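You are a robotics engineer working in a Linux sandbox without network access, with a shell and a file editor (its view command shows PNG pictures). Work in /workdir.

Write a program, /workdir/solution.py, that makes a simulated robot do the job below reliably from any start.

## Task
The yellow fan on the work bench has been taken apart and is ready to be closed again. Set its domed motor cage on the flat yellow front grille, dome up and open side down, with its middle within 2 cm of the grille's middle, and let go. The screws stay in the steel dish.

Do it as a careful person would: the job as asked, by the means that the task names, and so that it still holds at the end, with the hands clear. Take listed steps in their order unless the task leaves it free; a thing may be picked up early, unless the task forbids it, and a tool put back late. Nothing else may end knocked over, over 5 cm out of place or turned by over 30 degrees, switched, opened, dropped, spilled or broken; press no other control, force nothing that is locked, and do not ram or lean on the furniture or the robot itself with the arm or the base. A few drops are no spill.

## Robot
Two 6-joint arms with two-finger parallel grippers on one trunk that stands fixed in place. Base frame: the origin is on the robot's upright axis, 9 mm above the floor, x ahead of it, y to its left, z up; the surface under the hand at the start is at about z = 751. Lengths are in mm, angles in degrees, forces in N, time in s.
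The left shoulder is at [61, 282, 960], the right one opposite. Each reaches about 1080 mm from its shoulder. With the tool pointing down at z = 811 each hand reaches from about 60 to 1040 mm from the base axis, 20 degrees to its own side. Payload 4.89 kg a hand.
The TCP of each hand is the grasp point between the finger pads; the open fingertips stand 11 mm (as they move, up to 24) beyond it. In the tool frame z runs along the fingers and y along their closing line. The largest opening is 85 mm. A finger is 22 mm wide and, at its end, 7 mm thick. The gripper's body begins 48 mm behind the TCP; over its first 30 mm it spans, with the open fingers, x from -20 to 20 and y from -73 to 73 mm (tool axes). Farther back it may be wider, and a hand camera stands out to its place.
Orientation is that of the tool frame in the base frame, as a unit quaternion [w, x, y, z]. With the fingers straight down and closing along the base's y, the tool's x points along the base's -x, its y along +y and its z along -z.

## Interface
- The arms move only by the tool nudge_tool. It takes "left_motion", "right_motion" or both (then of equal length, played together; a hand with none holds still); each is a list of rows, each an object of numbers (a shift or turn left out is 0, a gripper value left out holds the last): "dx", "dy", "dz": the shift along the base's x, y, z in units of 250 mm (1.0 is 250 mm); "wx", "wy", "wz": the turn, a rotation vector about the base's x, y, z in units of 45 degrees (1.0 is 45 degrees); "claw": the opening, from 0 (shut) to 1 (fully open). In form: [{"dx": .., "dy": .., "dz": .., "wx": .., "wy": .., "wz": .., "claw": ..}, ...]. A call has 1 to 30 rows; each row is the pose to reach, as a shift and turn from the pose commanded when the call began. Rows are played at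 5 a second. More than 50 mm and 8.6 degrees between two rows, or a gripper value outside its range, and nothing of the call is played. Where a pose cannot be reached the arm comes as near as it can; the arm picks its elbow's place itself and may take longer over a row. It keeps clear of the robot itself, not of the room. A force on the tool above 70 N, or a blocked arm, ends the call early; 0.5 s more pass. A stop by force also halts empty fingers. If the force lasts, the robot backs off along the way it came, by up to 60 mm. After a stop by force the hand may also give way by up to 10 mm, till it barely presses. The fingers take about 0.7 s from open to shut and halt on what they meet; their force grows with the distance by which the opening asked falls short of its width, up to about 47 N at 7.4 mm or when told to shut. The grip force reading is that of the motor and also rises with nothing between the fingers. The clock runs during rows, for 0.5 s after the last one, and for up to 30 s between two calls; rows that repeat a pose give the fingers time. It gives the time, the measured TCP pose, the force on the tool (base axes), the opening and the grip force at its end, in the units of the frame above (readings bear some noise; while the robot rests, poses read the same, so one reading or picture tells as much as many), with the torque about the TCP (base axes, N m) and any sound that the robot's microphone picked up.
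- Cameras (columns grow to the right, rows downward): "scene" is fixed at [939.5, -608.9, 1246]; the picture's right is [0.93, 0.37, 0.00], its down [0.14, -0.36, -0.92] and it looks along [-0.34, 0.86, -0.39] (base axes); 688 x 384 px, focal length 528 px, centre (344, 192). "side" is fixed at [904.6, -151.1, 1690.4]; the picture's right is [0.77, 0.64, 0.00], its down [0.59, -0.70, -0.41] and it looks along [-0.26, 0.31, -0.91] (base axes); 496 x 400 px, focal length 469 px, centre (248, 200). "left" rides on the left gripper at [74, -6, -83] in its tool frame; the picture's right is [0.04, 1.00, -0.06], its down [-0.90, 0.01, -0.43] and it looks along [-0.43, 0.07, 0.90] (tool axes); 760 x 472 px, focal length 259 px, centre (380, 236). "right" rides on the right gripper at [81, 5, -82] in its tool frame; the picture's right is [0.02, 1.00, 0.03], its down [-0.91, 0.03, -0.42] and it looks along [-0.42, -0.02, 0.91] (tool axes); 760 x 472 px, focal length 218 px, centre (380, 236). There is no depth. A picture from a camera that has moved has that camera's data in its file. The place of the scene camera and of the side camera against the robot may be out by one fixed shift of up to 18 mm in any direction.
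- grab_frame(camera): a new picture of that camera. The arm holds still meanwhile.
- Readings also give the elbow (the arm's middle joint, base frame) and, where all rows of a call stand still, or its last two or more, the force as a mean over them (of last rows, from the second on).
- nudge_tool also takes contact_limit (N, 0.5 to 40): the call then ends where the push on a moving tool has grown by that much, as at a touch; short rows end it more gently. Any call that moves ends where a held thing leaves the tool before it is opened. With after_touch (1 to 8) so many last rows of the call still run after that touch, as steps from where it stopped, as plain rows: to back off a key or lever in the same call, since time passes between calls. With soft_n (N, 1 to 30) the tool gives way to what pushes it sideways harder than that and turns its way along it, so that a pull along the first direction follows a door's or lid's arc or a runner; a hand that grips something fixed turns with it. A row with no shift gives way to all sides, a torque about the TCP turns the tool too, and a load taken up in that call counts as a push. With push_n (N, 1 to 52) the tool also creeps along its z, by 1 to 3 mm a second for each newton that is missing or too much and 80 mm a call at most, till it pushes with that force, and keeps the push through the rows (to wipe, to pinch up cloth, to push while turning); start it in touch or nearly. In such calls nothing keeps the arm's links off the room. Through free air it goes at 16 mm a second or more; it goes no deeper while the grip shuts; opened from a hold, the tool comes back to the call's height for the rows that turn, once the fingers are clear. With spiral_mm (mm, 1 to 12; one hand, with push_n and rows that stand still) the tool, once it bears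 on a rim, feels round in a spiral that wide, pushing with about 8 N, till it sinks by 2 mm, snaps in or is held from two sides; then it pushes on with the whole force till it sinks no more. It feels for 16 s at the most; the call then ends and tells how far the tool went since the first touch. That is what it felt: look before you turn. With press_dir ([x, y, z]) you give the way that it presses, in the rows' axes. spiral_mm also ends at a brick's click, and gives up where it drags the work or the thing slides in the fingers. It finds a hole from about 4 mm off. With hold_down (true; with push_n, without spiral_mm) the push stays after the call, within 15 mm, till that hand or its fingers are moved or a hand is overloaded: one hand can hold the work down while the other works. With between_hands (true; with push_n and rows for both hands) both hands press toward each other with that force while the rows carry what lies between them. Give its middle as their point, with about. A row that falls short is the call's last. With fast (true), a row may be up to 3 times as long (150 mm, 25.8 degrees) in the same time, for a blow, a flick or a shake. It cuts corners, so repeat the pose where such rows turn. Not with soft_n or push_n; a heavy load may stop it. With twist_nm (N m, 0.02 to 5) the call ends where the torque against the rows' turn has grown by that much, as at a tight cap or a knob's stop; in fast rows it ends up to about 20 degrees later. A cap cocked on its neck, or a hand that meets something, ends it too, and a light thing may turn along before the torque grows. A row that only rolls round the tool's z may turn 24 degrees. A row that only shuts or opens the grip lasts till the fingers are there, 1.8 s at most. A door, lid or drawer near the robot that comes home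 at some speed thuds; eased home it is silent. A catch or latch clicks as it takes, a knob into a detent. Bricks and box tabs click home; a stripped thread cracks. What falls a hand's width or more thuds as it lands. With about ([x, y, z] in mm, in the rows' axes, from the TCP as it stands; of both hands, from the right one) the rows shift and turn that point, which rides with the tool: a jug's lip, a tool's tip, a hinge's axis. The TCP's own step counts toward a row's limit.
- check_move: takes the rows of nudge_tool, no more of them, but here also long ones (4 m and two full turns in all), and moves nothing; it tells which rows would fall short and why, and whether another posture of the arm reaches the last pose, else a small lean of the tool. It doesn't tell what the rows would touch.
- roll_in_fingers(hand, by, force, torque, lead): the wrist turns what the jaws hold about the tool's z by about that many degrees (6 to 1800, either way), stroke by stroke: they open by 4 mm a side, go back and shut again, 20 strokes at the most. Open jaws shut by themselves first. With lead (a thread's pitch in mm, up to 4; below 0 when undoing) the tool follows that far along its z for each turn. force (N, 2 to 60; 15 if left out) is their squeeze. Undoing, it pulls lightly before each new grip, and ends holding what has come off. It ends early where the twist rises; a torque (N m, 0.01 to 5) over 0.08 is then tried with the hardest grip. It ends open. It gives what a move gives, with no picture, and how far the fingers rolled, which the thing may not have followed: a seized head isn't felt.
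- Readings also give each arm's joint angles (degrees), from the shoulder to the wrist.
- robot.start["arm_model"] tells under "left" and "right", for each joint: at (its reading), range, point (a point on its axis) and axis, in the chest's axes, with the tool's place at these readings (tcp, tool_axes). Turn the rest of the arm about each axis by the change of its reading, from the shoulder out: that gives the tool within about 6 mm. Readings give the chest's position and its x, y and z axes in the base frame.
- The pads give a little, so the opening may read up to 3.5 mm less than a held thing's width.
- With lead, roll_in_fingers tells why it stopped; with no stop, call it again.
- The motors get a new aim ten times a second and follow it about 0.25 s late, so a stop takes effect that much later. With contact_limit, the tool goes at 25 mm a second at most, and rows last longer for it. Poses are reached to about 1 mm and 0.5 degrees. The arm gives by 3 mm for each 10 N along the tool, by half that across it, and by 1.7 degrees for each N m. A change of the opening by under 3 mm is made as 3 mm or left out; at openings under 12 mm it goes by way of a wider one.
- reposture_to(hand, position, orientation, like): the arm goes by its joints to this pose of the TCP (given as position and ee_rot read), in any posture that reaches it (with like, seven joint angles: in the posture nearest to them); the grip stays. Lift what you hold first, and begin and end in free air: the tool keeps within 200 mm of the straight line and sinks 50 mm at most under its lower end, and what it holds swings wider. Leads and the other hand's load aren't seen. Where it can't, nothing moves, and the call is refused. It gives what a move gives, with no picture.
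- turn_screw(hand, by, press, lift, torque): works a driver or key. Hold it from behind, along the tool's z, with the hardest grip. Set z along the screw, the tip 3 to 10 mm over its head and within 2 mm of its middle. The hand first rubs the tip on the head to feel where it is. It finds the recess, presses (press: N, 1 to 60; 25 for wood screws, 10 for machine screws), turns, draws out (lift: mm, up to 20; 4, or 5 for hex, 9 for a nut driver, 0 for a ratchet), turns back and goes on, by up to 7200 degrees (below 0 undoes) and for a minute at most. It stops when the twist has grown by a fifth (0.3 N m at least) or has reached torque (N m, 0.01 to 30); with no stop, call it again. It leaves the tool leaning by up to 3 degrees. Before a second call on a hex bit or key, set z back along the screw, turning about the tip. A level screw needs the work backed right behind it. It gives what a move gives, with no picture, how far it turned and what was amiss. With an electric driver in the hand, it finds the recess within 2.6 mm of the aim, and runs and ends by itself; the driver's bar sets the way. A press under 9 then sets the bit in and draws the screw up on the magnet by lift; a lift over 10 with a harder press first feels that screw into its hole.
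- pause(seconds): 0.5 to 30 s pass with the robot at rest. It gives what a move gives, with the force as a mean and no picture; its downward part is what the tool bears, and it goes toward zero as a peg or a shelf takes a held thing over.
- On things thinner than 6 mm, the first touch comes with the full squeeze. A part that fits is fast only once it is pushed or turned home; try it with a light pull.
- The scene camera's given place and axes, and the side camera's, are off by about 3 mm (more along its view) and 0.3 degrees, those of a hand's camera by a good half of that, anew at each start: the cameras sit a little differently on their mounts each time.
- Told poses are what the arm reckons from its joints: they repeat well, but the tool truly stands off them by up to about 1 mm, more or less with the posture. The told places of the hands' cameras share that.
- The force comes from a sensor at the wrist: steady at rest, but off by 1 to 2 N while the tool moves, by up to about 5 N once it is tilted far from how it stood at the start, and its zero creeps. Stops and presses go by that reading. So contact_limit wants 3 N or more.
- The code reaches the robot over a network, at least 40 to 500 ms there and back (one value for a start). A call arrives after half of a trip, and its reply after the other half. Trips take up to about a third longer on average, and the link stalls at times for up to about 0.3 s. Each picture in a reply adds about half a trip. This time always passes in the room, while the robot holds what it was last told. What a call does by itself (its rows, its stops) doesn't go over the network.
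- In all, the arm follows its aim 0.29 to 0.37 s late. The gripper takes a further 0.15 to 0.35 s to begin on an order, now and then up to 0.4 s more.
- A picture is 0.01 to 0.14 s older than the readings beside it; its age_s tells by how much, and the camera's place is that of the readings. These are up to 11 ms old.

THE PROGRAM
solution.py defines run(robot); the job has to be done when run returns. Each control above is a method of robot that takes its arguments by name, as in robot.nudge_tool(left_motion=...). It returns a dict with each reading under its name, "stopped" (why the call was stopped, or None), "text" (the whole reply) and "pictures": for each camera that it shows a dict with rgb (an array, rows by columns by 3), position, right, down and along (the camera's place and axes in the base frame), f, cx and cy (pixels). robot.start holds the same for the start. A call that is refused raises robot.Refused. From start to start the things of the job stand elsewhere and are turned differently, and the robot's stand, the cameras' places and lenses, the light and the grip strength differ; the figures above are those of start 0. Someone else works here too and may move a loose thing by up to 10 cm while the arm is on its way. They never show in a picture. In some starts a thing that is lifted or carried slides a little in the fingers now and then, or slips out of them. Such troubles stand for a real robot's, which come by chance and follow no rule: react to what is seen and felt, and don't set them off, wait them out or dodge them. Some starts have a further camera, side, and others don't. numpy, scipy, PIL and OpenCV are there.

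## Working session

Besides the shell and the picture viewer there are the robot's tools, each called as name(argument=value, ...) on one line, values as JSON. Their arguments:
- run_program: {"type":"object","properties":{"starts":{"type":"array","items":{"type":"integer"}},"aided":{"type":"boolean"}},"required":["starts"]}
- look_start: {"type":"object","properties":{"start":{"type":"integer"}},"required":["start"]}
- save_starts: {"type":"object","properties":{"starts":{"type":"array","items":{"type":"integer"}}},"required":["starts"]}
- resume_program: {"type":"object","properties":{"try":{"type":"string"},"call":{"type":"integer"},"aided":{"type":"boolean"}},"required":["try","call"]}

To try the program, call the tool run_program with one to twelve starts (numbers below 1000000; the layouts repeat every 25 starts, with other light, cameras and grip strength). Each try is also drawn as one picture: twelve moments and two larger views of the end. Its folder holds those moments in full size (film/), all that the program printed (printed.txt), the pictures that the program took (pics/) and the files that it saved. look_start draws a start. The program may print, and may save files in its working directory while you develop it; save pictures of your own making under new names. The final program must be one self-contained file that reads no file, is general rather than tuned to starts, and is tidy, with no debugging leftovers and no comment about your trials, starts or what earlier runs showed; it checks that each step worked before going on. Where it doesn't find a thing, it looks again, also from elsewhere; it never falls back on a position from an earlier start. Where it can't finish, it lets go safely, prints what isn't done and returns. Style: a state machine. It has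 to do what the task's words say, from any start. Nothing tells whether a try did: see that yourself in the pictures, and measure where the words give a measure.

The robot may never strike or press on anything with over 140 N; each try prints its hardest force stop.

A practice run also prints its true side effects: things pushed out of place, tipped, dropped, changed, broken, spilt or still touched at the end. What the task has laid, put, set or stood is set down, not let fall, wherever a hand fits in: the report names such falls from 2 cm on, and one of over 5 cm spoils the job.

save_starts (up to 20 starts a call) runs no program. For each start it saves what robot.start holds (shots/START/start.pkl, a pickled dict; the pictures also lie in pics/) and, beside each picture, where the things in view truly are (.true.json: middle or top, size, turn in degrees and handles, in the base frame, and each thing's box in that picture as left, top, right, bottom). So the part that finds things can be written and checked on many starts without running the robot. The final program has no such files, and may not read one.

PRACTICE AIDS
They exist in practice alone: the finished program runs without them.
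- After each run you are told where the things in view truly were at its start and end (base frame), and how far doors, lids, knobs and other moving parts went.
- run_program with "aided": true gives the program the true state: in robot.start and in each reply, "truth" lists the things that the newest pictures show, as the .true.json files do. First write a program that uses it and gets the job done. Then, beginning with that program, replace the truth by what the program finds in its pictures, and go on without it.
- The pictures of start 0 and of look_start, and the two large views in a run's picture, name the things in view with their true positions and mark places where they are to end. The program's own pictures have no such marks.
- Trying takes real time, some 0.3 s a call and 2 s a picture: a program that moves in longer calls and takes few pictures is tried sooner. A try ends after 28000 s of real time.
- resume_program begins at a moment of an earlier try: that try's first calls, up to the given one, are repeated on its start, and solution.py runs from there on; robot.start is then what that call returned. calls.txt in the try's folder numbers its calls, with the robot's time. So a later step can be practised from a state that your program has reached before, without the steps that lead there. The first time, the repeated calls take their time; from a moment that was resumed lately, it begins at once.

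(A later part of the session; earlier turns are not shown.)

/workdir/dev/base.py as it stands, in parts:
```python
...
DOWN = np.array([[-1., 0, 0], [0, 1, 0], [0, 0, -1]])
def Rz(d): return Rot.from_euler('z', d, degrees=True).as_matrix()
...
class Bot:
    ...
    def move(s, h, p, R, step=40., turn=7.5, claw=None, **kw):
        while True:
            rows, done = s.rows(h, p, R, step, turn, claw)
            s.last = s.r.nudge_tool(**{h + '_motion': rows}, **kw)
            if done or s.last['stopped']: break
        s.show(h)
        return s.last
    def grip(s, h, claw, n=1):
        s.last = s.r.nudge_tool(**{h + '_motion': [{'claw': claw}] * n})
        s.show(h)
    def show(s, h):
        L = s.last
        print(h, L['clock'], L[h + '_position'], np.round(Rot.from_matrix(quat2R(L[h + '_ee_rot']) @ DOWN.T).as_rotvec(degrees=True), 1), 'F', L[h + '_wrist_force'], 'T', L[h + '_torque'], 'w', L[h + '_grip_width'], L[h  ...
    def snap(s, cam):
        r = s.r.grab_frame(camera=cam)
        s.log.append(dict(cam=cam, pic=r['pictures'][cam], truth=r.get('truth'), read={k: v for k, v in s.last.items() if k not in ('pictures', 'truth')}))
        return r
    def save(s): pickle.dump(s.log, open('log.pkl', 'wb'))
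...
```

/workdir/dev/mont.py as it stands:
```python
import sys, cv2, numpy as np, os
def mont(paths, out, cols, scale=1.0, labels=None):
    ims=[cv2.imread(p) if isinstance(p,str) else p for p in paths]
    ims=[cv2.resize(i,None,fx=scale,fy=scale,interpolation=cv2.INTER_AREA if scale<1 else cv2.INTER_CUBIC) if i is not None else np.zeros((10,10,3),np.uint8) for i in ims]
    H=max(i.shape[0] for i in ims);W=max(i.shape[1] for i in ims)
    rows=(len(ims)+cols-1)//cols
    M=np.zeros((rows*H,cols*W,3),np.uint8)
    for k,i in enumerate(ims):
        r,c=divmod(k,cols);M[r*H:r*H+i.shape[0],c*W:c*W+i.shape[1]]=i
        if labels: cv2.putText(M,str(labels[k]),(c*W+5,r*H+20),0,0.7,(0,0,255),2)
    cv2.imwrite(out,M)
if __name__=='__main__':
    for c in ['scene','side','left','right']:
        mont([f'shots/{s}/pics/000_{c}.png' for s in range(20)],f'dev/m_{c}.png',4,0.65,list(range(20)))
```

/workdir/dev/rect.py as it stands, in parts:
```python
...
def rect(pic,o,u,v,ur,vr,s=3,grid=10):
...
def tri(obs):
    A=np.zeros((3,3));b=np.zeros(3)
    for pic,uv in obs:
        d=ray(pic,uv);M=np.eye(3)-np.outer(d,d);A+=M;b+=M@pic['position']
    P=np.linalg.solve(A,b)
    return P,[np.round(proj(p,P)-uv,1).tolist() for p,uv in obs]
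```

View /workdir/dev/a.png

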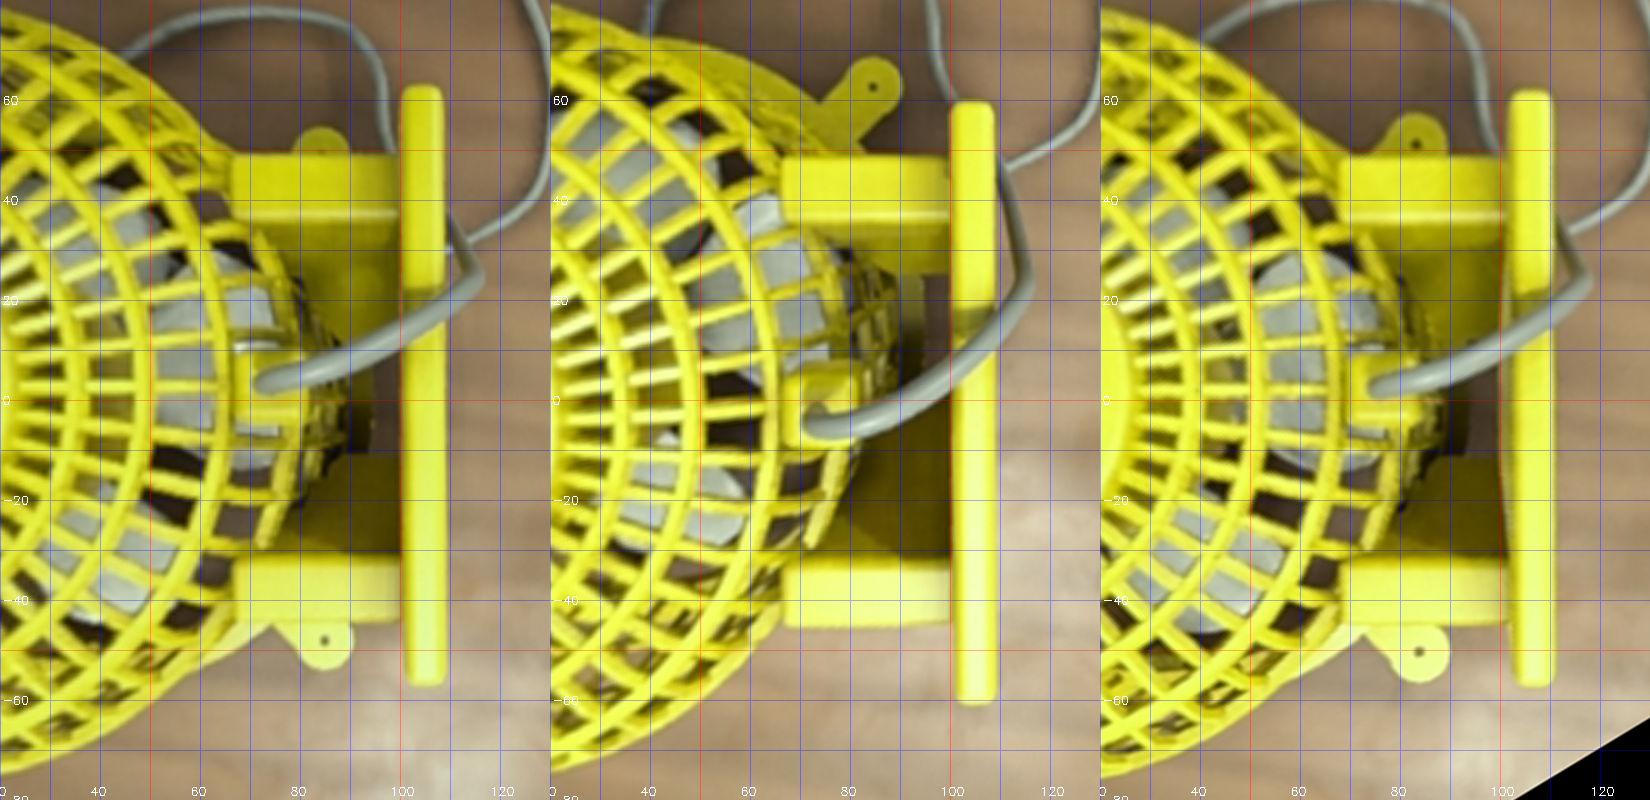

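```bash
cd /workdir; python3 - <<'E'
import sys
sys.path.insert(0,'dev')
from rect import *
L=pickle.load(open('runs/002_start0/log.pkl','rb')); P=[l['pic'] for l in L]
o=np.array([677,-28,751.]); R=Rz(-31-90)
def loc(p): return np.round(R.T@(p-o),1)
X,Y,Z=R.T
for i in (9,10,11): print(loc(P[i]['position']))
for name,obs in {
 'leg B top outer-inner end':[(3,(451,590-472)),(4,(1208-760,663-472)),(5,(511,1140-944)),(8,(1187-760,292))],
 'leg A top outer-inner end':[(4,(1066-760,661-472)),(5,(369,1134-944)),(8,(1085-760,291))],
}.items():
    p,e=tri([(P[i],np.array(uv)+.5) for i,uv in obs]);print(name,loc(p),e)
ims=[rect(P[7],o+108*X,Y,Z,(-100,100),(0,150),4),rect(P[10],o-44*Y,X,Z,(-60,140),(0,150),4),rect(P[9],o-44*Y,X,Z,(-60,140),(0,150),4),rect(P[11],o,X,Z,(-100,100),(0,150),4)]
mont(ims,'dev/a.png',2)
g=np.array([947,219,751.]);G=Rz(-128);X,Y,Z=G.T
ims=[rect(P[14],g+32*Z,X,Y,(-130,130),(-130,130),3),rect(P[15],g+32*Z,X,Y,(-130,130),(-130,130),3),rect(P[16],g+32*Z,X,Y,(-130,130),(-130,130),3),rect(P[16],g+4*Z,X,Y,(-130,130),(-130,130),3)]
mont(ims,'dev/b.png',2)
E
```

```text
[  84.  -150.3  268.7]
[  86.8 -200.6  168.7]
[  -3.9 -220.4  168.8]
leg B top outer-inner end [ 67.9 -42.6 107.3] [[5.9, -14.6], [-3.9, 0.7], [-4.3, -1.3], [-4.0, 2.2]]
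leg A top outer-inner end [ 68.3  47.2 108.2] [[-0.2, -1.1], [-1.4, 0.5], [1.1, 0.3]]
```

View /workdir/dev/a.png

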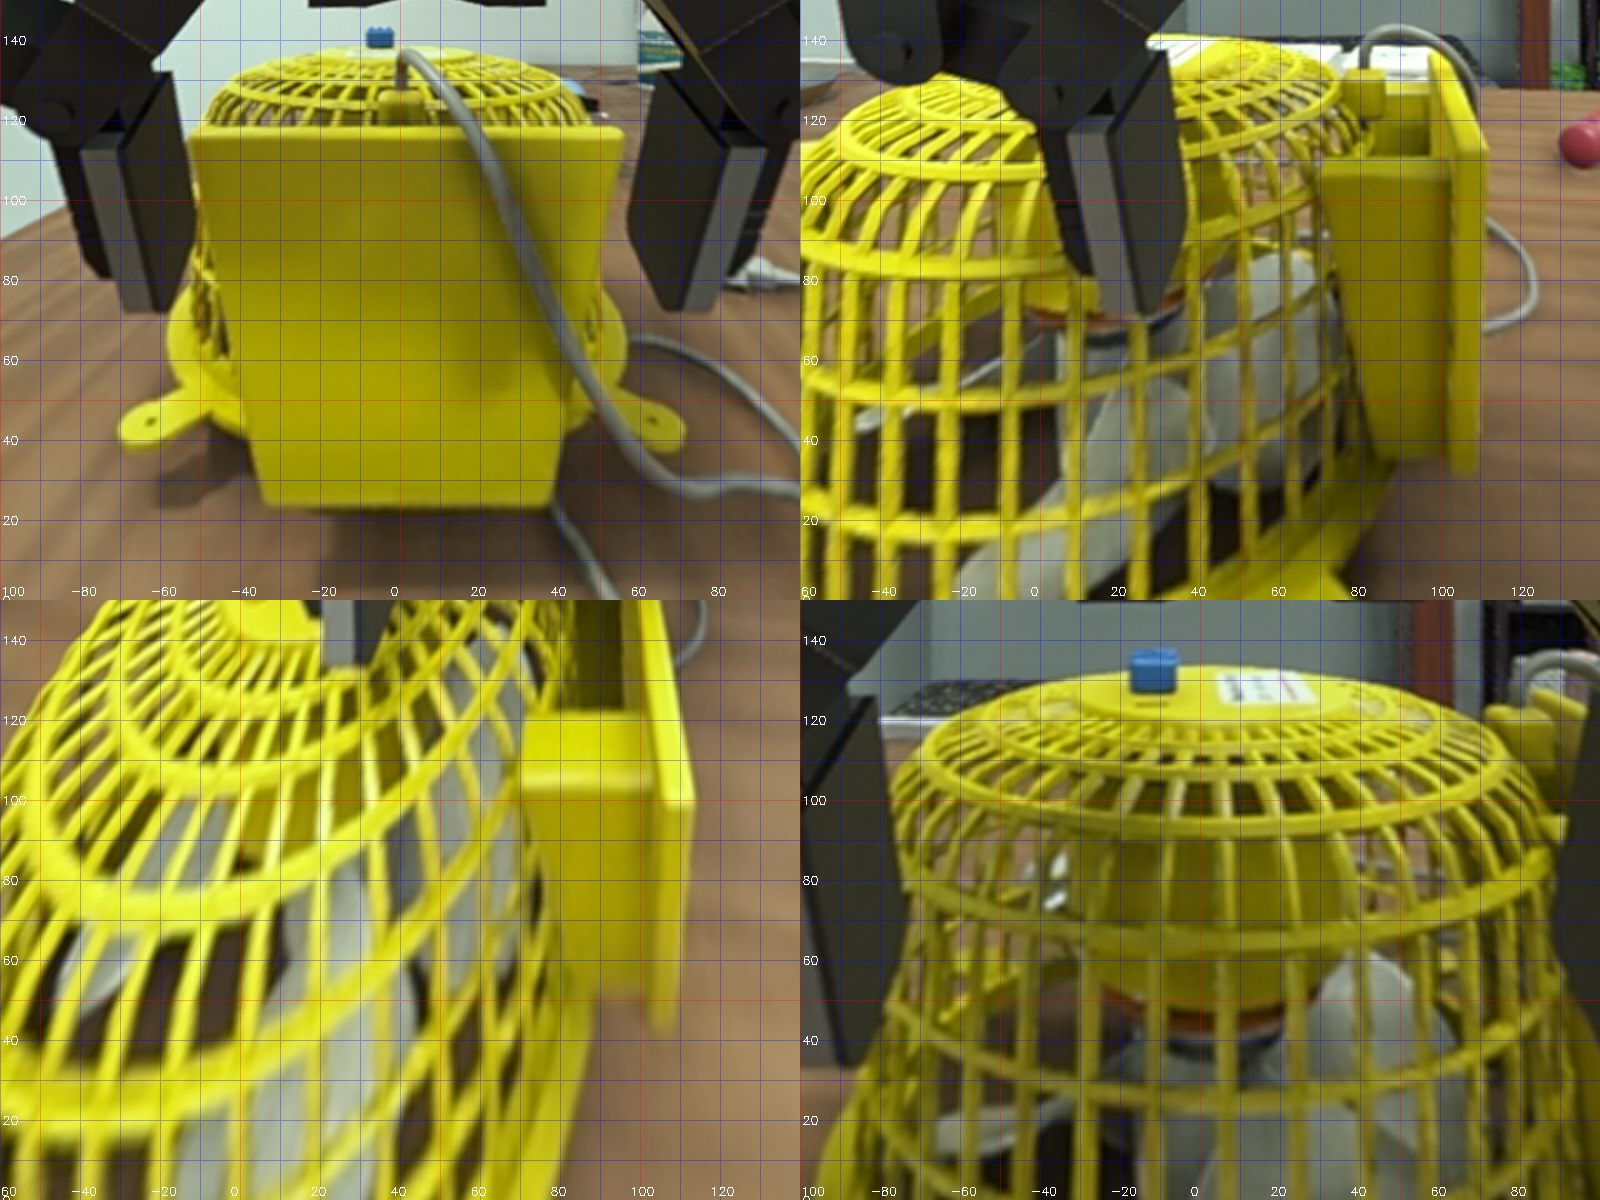

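View /workdir/dev/b.png

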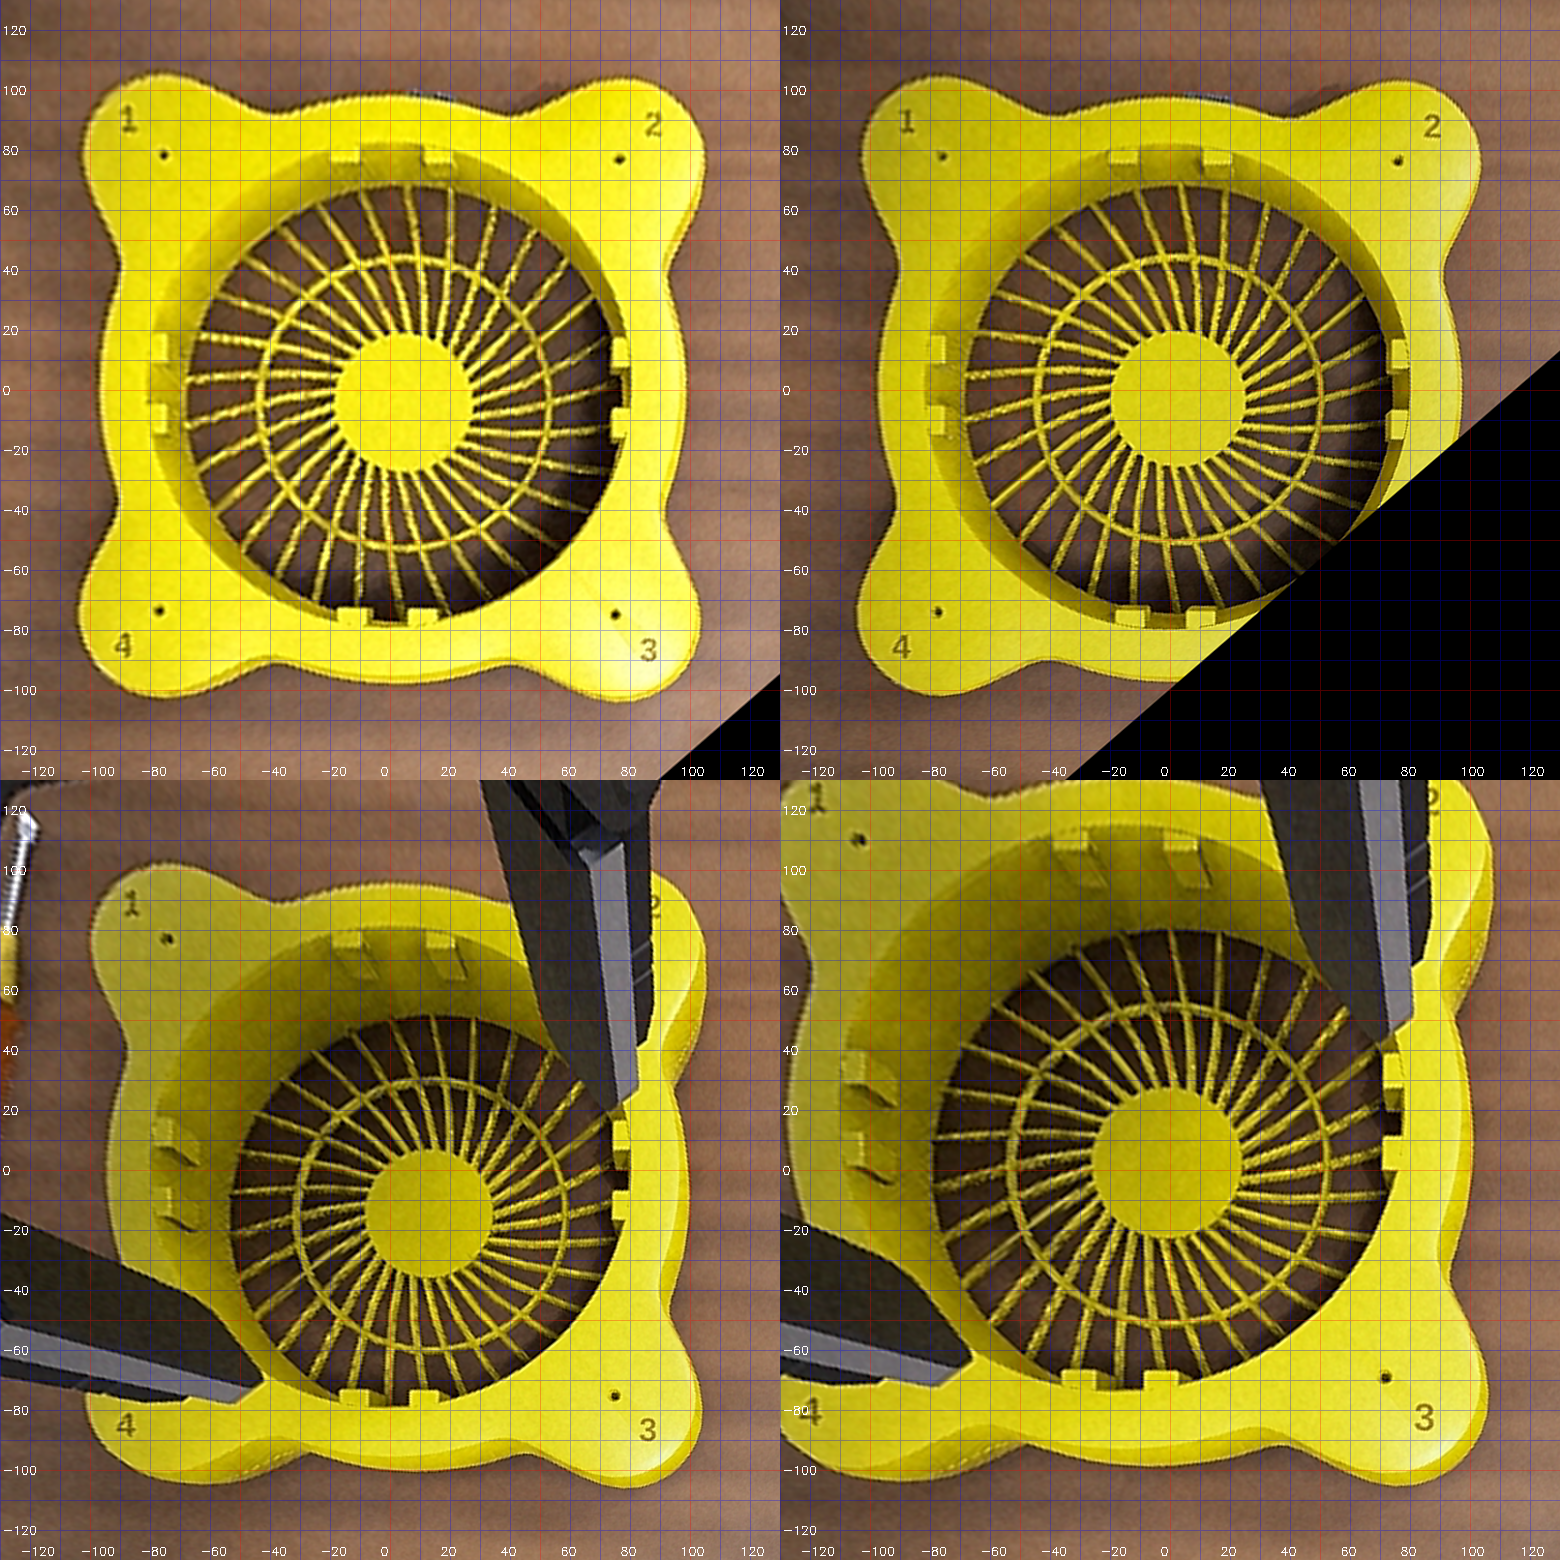

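```bash
cd /workdir; cat dev/base.py > solution.py; cat >> solution.py <<'E'

def run(robot):
    b = Bot(robot)
    def truth(r):
        T = {t['name']: t for t in r['truth']}
        for k in ('desk fan motor cage', 'desk fan impeller', 'desk fan'):
            if k in T: print('   ', {a: v for a, v in T[k].items() if a not in ('box', 'size', 'moves', 'shut_open')})
        return T
    T = truth(robot.start)
    c = np.array(T['desk fan impeller']['pivot']) - [0, 0, 19]; g = np.array(T['desk fan']['centre']) - [0, 0, 16]
    C = Rz(T['desk fan motor cage']['yaw'] - 90); G = Rz(T['desk fan']['yaw'])
    h = 'left'
    b.move('right', [480, -420, 1100], Rz(30) @ DOWN)
    a = np.radians(20)
    z = np.array([0, np.sin(a), -np.cos(a)]); x = np.array([0, -np.cos(a), -np.sin(a)])
    H = np.array([x, np.cross(z, x), z]).T; p = np.array([104, -15, 108.])
    b.move(h, c + C @ (p - 110 * z), C @ H); b.snap(h)
    b.move(h, c + C @ (p - 60 * z), C @ H, claw=20 / 85); b.grip(h, 20 / 85); b.snap(h); b.snap('scene')
    b.move(h, c + C @ p, C @ H, step=10, contact_limit=6); b.snap(h); truth(b.snap('scene'))
    b.grip(h, 0); b.grip(h, 0, 3); b.snap(h); truth(b.snap('scene'))
    b.last = robot.pause(seconds=0.5); b.show(h)
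    b.move(h, c + C @ p + [0, 0, 20], C @ H, step=8); truth(b.snap('scene'))
    b.move(h, c + C @ p + [0, 0, 50], C @ H, step=8); b.snap(h); truth(b.snap('scene'))
    b.last = robot.pause(seconds=2); b.show(h); truth(b.snap('scene'))
    b.move(h, g + G @ p + [0, 0, 50], G @ H, step=20); b.snap(h); truth(b.snap('scene'))
    b.last = robot.pause(seconds=1); b.show(h)
    for dz in (36, 30, 26, 23, 20, 18):
        b.move(h, g + G @ p + [0, 0, dz], G @ H, step=4, contact_limit=10)
        b.last = robot.pause(seconds=0.5); b.show(h); truth(b.snap('scene'))
    b.grip(h, 20 / 85); truth(b.snap('scene'))
    b.move(h, g + G @ (p - 70 * z) + [0, 0, 20], G @ H, step=10); b.snap(h); truth(b.snap('scene'))
    b.move(h, g + [-120, 0, 260], DOWN, claw=1); b.snap(h); truth(b.snap('scene'))
    b.save()
E
```

```text
(no output)
```

run_program(starts=[0], aided=true)

```text
start 0: the program ran to its end; ended at 55 s after 52 calls; force stops 0; side effects: none; picture: runs/003_start0/film.png
truly, at the start (base frame, mm): desk fan motor cage middle [672.0, -36.0, 821.0], turned -31.0 degrees; desk fan middle [947.0, 219.0, 767.0], turned -128.0 degrees; desk fan switch middle [679.0, -13.0, 884.0], slid to 0.0 (shut 0.0, open 12.0); sponge middle [566.0, -301.0, 767.0]; desk fan cord middle [734.0, -148.0, 772.0]; desk fan impeller middle [677.0, -28.0, 775.0], turned to -0.0 degrees (shut 0.0, open 360.0)
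truly, at the end (base frame, mm): desk fan motor cage middle [943.0, 211.0, 840.0], turned -38.0 degrees; desk fan middle [948.0, 219.0, 767.0], turned -128.0 degrees; desk fan switch middle [952.0, 233.0, 903.0], slid to 0.0 (shut 0.0, open 12.0); desk fan impeller middle [949.0, 218.0, 795.0], turned to 3.1 degrees (shut 0.0, open 360.0); sponge middle [566.0, -301.0, 767.0]; desk fan cord middle [805.0, -67.0, 784.0]; tester screwdriver middle [1108.0, 312.0, 759.0], turned -49.0 degrees; desk fan plug middle [859.0, -63.0, 758.0], turned 32.0 degrees; paint brush middle [1133.0, 377.0, 760.0], turned -50.0 degrees; torch middle [782.0, -405.0, 773.0], turned -76.0 degrees
truly, parts that move: desk fan switch slides from 0 (shut) to 12 (open) mm: 0 at the start, 0 to 0 on the way, 0 at the end; desk fan impeller turns from 0 (shut) to 360 (open) degrees: -0 at the start, -0.8 to 3.1 on the way, 3.1 at the end; spares drawer slides from 0 (shut) to 320 (open) mm: 0 at the start, 0 to 0 on the way, 0 at the end
an impeller', 'centre': [948.0, 218.0, 795.0], 'axis': [0.01, 0.0, 1.0], 'pivot': [948.0, 218.0, 790.0], 'now': 3.1}
    {'name': 'desk fan', 'centre': [947.0, 219.0, 767.0], 'yaw': -128.0, 'tilt': 0, 'foot_top_z': [751.0, 783.0]}
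left 45.3 [871.3, 146.9, 878.8] [ -6.6 -19.2 -37.8] F [-1.1, -0.1, 1.1] T [-0.04, 0.14, 0.04] w 8.0 46.3 [6.7, 48.2, 0.0, 67.0, 132.5, 79.8, -29.9] None []
left 46.6 [871.3, 147.0, 878.8] [ -6.8 -19.3 -37.8] F [-1.2, -0.1, 2.4] T [0.07, -0.01, 0.11] w 8.0 46.9 [6.6, 48.2, 0.0, 67.1, 132.5, 79.6, -30.0] None []
    {'name': 'desk fan motor cage', 'centre': [943.0, 211.0, 840.0], 'yaw': -38.0, 'tilt': 0, 'foot_top_z': [783.0, 898.0]}
    {'name': 'desk fan impeller', 'centre': [949.0, 218.0, 795.0], 'axis': [0.0, 0.0, 1.0], 'pivot': [949.0, 218.0, 790.0], 'now': 3.1}
    {'name': 'desk fan', 'centre': [948.0, 219.0, 767.0], 'yaw': -128.0, 'tilt': 0, 'foot_top_z': [751.0, 783.0]}
left 49.1 [870.9, 147.2, 878.8] [ -6.9 -19.5 -37.8] F [-0.2, 0.3, 0.0] T [-0.06, 0.0, -0.03] w 20.3 0.1 [6.6, 48.0, 0.0, 67.4, 132.9, 79.5, -30.0] None []
    {'name': 'desk fan motor cage', 'centre': [943.0, 211.0, 840.0], 'yaw': -38.0, 'tilt': 0, 'foot_top_z': [783.0, 898.0]}
    {'name': 'desk fan impeller', 'centre': [949.0, 218.0, 795.0], 'axis': [0.0, 0.0, 1.0], 'pivot': [949.0, 218.0, 790.0], 'now': 3.1}
    {'name': 'desk fan', 'centre': [948.0, 219.0, 767.0], 'yaw': -128.0, 'tilt': 0, 'foot_top_z': [751.0, 783.0]}
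left 51.6 [852.6, 160.3, 943.0] [ -6.7 -18.9 -37.8] F [0.6, 0.5, -0.6] T [-0.1, 0.08, -0.07] w 20.3 0.1 [5.8, 41.7, 0.0, 68.6, 127.0, 79.4, -30.8] None []
    {'name': 'desk fan motor cage', 'centre': [943.0, 211.0, 840.0], 'yaw': -38.0, 'tilt': 0, 'foot_top_z': [783.0, 898.0]}
    {'name': 'desk fan impeller', 'centre': [949.0, 218.0, 795.0], 'axis': [0.0, 0.0, 1.0], 'pivot': [949.0, 218.0, 790.0], 'now': 3.1}
    {'name': 'desk fan', 'centre': [948.0, 219.0, 767.0], 'yaw': -128.0, 'tilt': 0, 'foot_top_z': [751.0, 783.0]}
left 54.1 [827.1, 219.3, 1011.0] [-0.1 -0.2  0.3] F [0.4, 0.3, -0.3] T [-0.04, 0.05, -0.01] w 85.1 0.0 [4.9, 42.9, 0.0, 49.9, 93.0, 89.9, 5.3] None []
    {'name': 'desk fan motor cage', 'centre': [943.0, 211.0, 840.0], 'yaw': -38.0, 'tilt': 0, 'foot_top_z': [783.0, 898.0]}
    {'name': 'desk fan impeller', 'centre': [949.0, 218.0, 795.0], 'axis': [0.0, 0.0, 1.0], 'pivot': [949.0, 218.0, 790.0], 'now': 3.1}
    {'name': 'desk fan', 'centre': [948.0, 219.0, 767.0], 'yaw': -128.0, 'tilt': 0, 'foot_top_z': [751.0, 783.0]}
```

```bash
cd /workdir; grep -v "'desk fan'," runs/003_start0/printed.txt | cut -c1-200 | sed "s/'name': 'desk fan//; s/None \[\]//" | head -52; python3 - <<'E'
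import pickle,sys,glob
sys.path.insert(0,'dev')
from mont import mont
L=pickle.load(open('runs/003_start0/log.pkl','rb'))
ims=[l['pic']['rgb'][:,:,::-1].copy() for l in L if l['cam']=='left']
mont(ims,'dev/a.png',3,0.8,range(20))
E
```

```text
    { motor cage', 'centre': [672.0, -36.0, 821.0], 'yaw': -31.0, 'tilt': 0, 'foot_top_z': [763.0, 879.0]}
    { impeller', 'centre': [677.0, -28.0, 775.0], 'axis': [0.0, 0.0, 1.0], 'pivot': [677.0, -28.0, 770.0], 'now': -0.0}
right 2.0 [479.4, -420.2, 1100.3] [ 0.1 -0.1 30.1] F [0.1, 0.4, 0.3] T [-0.04, 0.03, -0.01] w 85.1 0.1 [-18.8, -12.8, 0.0, 107.5, 94.8, 89.8, -48.8] 
left 5.0 [578.3, -90.2, 961.9] [ -5.6 -19.4 -30.7] F [0.1, 0.6, -0.1] T [-0.1, 0.03, -0.07] w 85.1 0.1 [34.2, 27.0, 0.0, 90.9, 137.7, 90.9, 3.0] 
left 7.2 [592.9, -98.6, 915.7] [ -5.  -19.8 -30.9] F [0.2, 0.2, 0.2] T [-0.04, 0.05, -0.04] w 20.0 0.0 [34.3, 32.0, 0.0, 90.6, 142.8, 91.5, 2.9] 
left 8.2 [592.9, -98.6, 915.7] [ -5.  -19.8 -30.9] F [0.2, 0.4, 0.0] T [-0.05, 0.04, -0.05] w 20.0 0.2 [34.3, 32.0, 0.0, 90.6, 142.8, 91.5, 2.9] 
left 12.0 [610.9, -109.4, 859.2] [ -5.2 -19.4 -30.8] F [0.1, 0.1, -0.1] T [-0.03, 0.02, -0.04] w 20.0 0.1 [34.1, 38.7, 0.0, 88.8, 147.3, 91.1, 2.8] 
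    { motor cage', 'centre': [672.0, -36.0, 821.0], 'yaw': -30.0, 'tilt': 0, 'foot_top_z': [763.0, 879.0]}
    { impeller', 'centre': [677.0, -28.0, 775.0], 'axis': [0.0, 0.0, 1.0], 'pivot': [677.0, -28.0, 770.0], 'now': -0.8}
left 14.2 [610.7, -109.4, 859.2] [ -5.2 -19.4 -30.2] F [-0.6, 0.3, -0.1] T [-0.08, 0.05, 0.0] w 8.0 46.6 [34.2, 38.7, 0.0, 88.8, 147.3, 91.2, 3.4] 
left 15.6 [610.7, -109.4, 859.2] [ -5.2 -19.4 -30.2] F [-0.5, 0.4, -0.1] T [-0.1, 0.09, 0.0] w 8.0 47.2 [34.2, 38.7, 0.0, 88.7, 147.2, 91.2, 3.5] 
    { motor cage', 'centre': [672.0, -36.0, 821.0], 'yaw': -30.0, 'tilt': 0, 'foot_top_z': [763.0, 879.0]}
    { impeller', 'centre': [677.0, -28.0, 775.0], 'axis': [0.0, 0.0, 1.0], 'pivot': [677.0, -28.0, 770.0], 'now': -0.8}
left 17.4 [610.7, -109.4, 859.2] [ -5.2 -19.4 -30.2] F [-0.5, 0.5, 0.0] T [-0.12, 0.11, 0.01] w 8.0 46.6 [34.2, 38.7, 0.0, 88.7, 147.2, 91.2, 3.5] 
left 18.7 [610.7, -109.5, 879.5] [ -5.9 -19.2 -31. ] F [0.5, 0.8, -4.3] T [-0.39, 0.32, -0.09] w 8.0 46.3 [33.9, 37.0, 0.0, 88.2, 145.2, 90.4, 2.5] 
    { motor cage', 'centre': [674.0, -38.0, 840.0], 'yaw': -31.0, 'tilt': 1, 'foot_top_z': [780.0, 899.0]}
    { impeller', 'centre': [678.0, -30.0, 793.0], 'axis': [0.01, 0.01, 1.0], 'pivot': [678.0, -30.0, 789.0], 'now': 2.2}
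left 20.6 [610.4, -109.2, 908.8] [ -5.2 -19.7 -30.7] F [0.4, 0.3, -4.5] T [-0.35, 0.29, -0.07] w 8.0 46.8 [34.2, 34.8, 0.0, 87.1, 142.0, 91.3, 3.0] 
    { motor cage', 'centre': [673.0, -36.0, 870.0], 'yaw': -31.0, 'tilt': 0, 'foot_top_z': [811.0, 928.0]}
    { impeller', 'centre': [678.0, -29.0, 824.0], 'axis': [0.0, 0.01, 1.0], 'pivot': [678.0, -29.0, 819.0], 'now': 2.2}
left 23.9 [610.4, -109.1, 908.5] [ -5.2 -19.7 -30.7] F [0.3, 0.6, -4.3] T [-0.38, 0.29, -0.08] w 8.0 46.7 [34.2, 34.8, 0.0, 87.1, 142.0, 91.3, 3.0] 
    { motor cage', 'centre': [673.0, -37.0, 870.0], 'yaw': -31.0, 'tilt': 0, 'foot_top_z': [811.0, 928.0]}
    { impeller', 'centre': [678.0, -29.0, 824.0], 'axis': [0.0, 0.01, 1.0], 'pivot': [678.0, -29.0, 819.0], 'now': 2.2}
left 28.8 [870.6, 146.4, 909.1] [ -6.5 -19.5 -37.5] F [0.4, -0.1, -4.1] T [-0.26, 0.32, -0.07] w 8.0 46.6 [6.8, 46.3, 0.0, 65.9, 129.6, 79.9, -29.6] 
    { motor cage', 'centre': [942.0, 211.0, 870.0], 'yaw': -38.0, 'tilt': 0, 'foot_top_z': [811.0, 929.0]}
    { impeller', 'centre': [948.0, 218.0, 824.0], 'axis': [0.0, 0.01, 1.0], 'pivot': [948.0, 218.0, 819.0], 'now': 3.1}
left 31.1 [870.5, 146.2, 908.8] [ -6.6 -19.5 -37.5] F [0.5, 0.0, -4.2] T [-0.27, 0.36, -0.06] w 8.0 47.0 [6.8, 46.2, 0.0, 66.0, 129.8, 79.9, -29.6] 
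left 32.7 [871.7, 145.9, 895.3] [ -6.7 -18.9 -37.4] F [0.4, 0.1, -4.3] T [-0.28, 0.35, -0.04] w 8.0 47.0 [6.8, 47.3, 0.0, 65.7, 130.0, 79.9, -29.6] 
left 33.9 [871.6, 146.0, 895.4] [ -6.7 -18.9 -37.4] F [0.1, 0.2, -4.0] T [-0.29, 0.32, -0.05] w 8.0 46.6 [6.8, 47.3, 0.0, 65.7, 130.0, 79.9, -29.6] 
    { motor cage', 'centre': [943.0, 210.0, 856.0], 'yaw': -38.0, 'tilt': 1, 'foot_top_z': [797.0, 915.0]}
    { impeller', 'centre': [948.0, 217.0, 810.0], 'axis': [0.01, 0.01, 1.0], 'pivot': [948.0, 217.0, 805.0], 'now': 3.1}
left 35.4 [871.3, 146.5, 889.1] [ -6.6 -19.4 -37.5] F [0.0, 0.5, -4.1] T [-0.34, 0.3, -0.04] w 8.0 47.3 [6.7, 47.5, 0.0, 66.6, 131.5, 79.8, -29.6] 
left 36.6 [871.3, 146.5, 888.7] [ -6.6 -19.4 -37.5] F [0.0, 0.6, -4.0] T [-0.33, 0.29, -0.04] w 8.0 47.1 [6.7, 47.5, 0.0, 66.6, 131.5, 79.8, -29.6] 
    { motor cage', 'centre': [943.0, 211.0, 850.0], 'yaw': -38.0, 'tilt': 0, 'foot_top_z': [791.0, 908.0]}
    { impeller', 'centre': [949.0, 218.0, 804.0], 'axis': [0.0, 0.01, 1.0], 'pivot': [949.0, 218.0, 799.0], 'now': 3.1}
left 37.9 [871.6, 146.4, 885.4] [ -6.9 -19.4 -37.9] F [0.5, 0.3, -4.2] T [-0.29, 0.36, -0.06] w 8.0 46.5 [6.6, 47.8, 0.0, 66.7, 131.8, 79.4, -30.1] 
left 39.0 [871.7, 146.3, 885.0] [ -6.9 -19.4 -37.9] F [0.3, 0.2, -4.4] T [-0.29, 0.32, -0.05] w 8.0 46.6 [6.6, 47.8, 0.0, 66.7, 131.8, 79.4, -30.1] 
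    { motor cage', 'centre': [944.0, 210.0, 846.0], 'yaw': -38.0, 'tilt': 1, 'foot_top_z': [786.0, 905.0]}
    { impeller', 'centre': [949.0, 216.0, 800.0], 'axis': [0.0, 0.01, 1.0], 'pivot': [949.0, 216.0, 795.0], 'now': 3.1}
left 40.3 [871.0, 145.9, 882.3] [ -6.3 -19.5 -37.5] F [0.5, 0.2, -4.0] T [-0.29, 0.38, -0.06] w 8.0 46.4 [6.8, 47.8, 0.0, 67.2, 132.6, 80.1, -29.6] 
left 41.6 [871.2, 146.0, 881.9] [ -6.3 -19.5 -37.5] F [0.4, 0.1, -4.0] T [-0.27, 0.36, -0.04] w 8.0 46.3 [6.8, 47.9, 0.0, 67.1, 132.6, 80.0, -29.6] 
    { motor cage', 'centre': [943.0, 210.0, 843.0], 'yaw': -38.0, 'tilt': 0, 'foot_top_z': [785.0, 902.0]}
    { impeller', 'centre': [949.0, 217.0, 797.0], 'axis': [0.0, 0.0, 1.0], 'pivot': [949.0, 217.0, 792.0], 'now': 3.1}
left 42.9 [870.7, 146.3, 879.5] [ -6.2 -19.  -37.5] F [0.3, 0.3, -3.0] T [-0.17, 0.2, -0.03] w 8.0 46.9 [6.9, 48.1, 0.0, 66.8, 132.1, 80.3, -29.6] 
left 44.0 [870.6, 146.3, 879.5] [ -6.2 -19.  -37.5] F [0.0, 0.0, -3.0] T [-0.15, 0.19, -0.03] w 8.0 46.8 [6.8, 48.1, 0.0, 66.8, 132.1, 80.2, -29.6] 
    { motor cage', 'centre': [942.0, 211.0, 841.0], 'yaw': -38.0, 'tilt': 0, 'foot_top_z': [782.0, 899.0]}
    { impeller', 'centre': [948.0, 218.0, 795.0], 'axis': [0.01, 0.0, 1.0], 'pivot': [948.0, 218.0, 790.0], 'now': 3.1}
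left 45.3 [871.3, 146.9, 878.8] [ -6.6 -19.2 -37.8] F [-1.1, -0.1, 1.1] T [-0.04, 0.14, 0.04] w 8.0 46.3 [6.7, 48.2, 0.0, 67.0, 132.5, 79.8, -29.9] 
left 46.6 [871.3, 147.0, 878.8] [ -6.8 -19.3 -37.8] F [-1.2, -0.1, 2.4] T [0.07, -0.01, 0.11] w 8.0 46.9 [6.6, 48.2, 0.0, 67.1, 132.5, 79.6, -30.0] 
    { motor cage', 'centre': [943.0, 211.0, 840.0], 'yaw': -38.0, 'tilt': 0, 'foot_top_z': [783.0, 898.0]}
    { impeller', 'centre': [949.0, 218.0, 795.0], 'axis': [0.0, 0.0, 1.0], 'pivot': [949.0, 218.0, 790.0], 'now': 3.1}
left 49.1 [870.9, 147.2, 878.8] [ -6.9 -19.5 -37.8] F [-0.2, 0.3, 0.0] T [-0.06, 0.0, -0.03] w 20.3 0.1 [6.6, 48.0, 0.0, 67.4, 132.9, 79.5, -30.0] 
```

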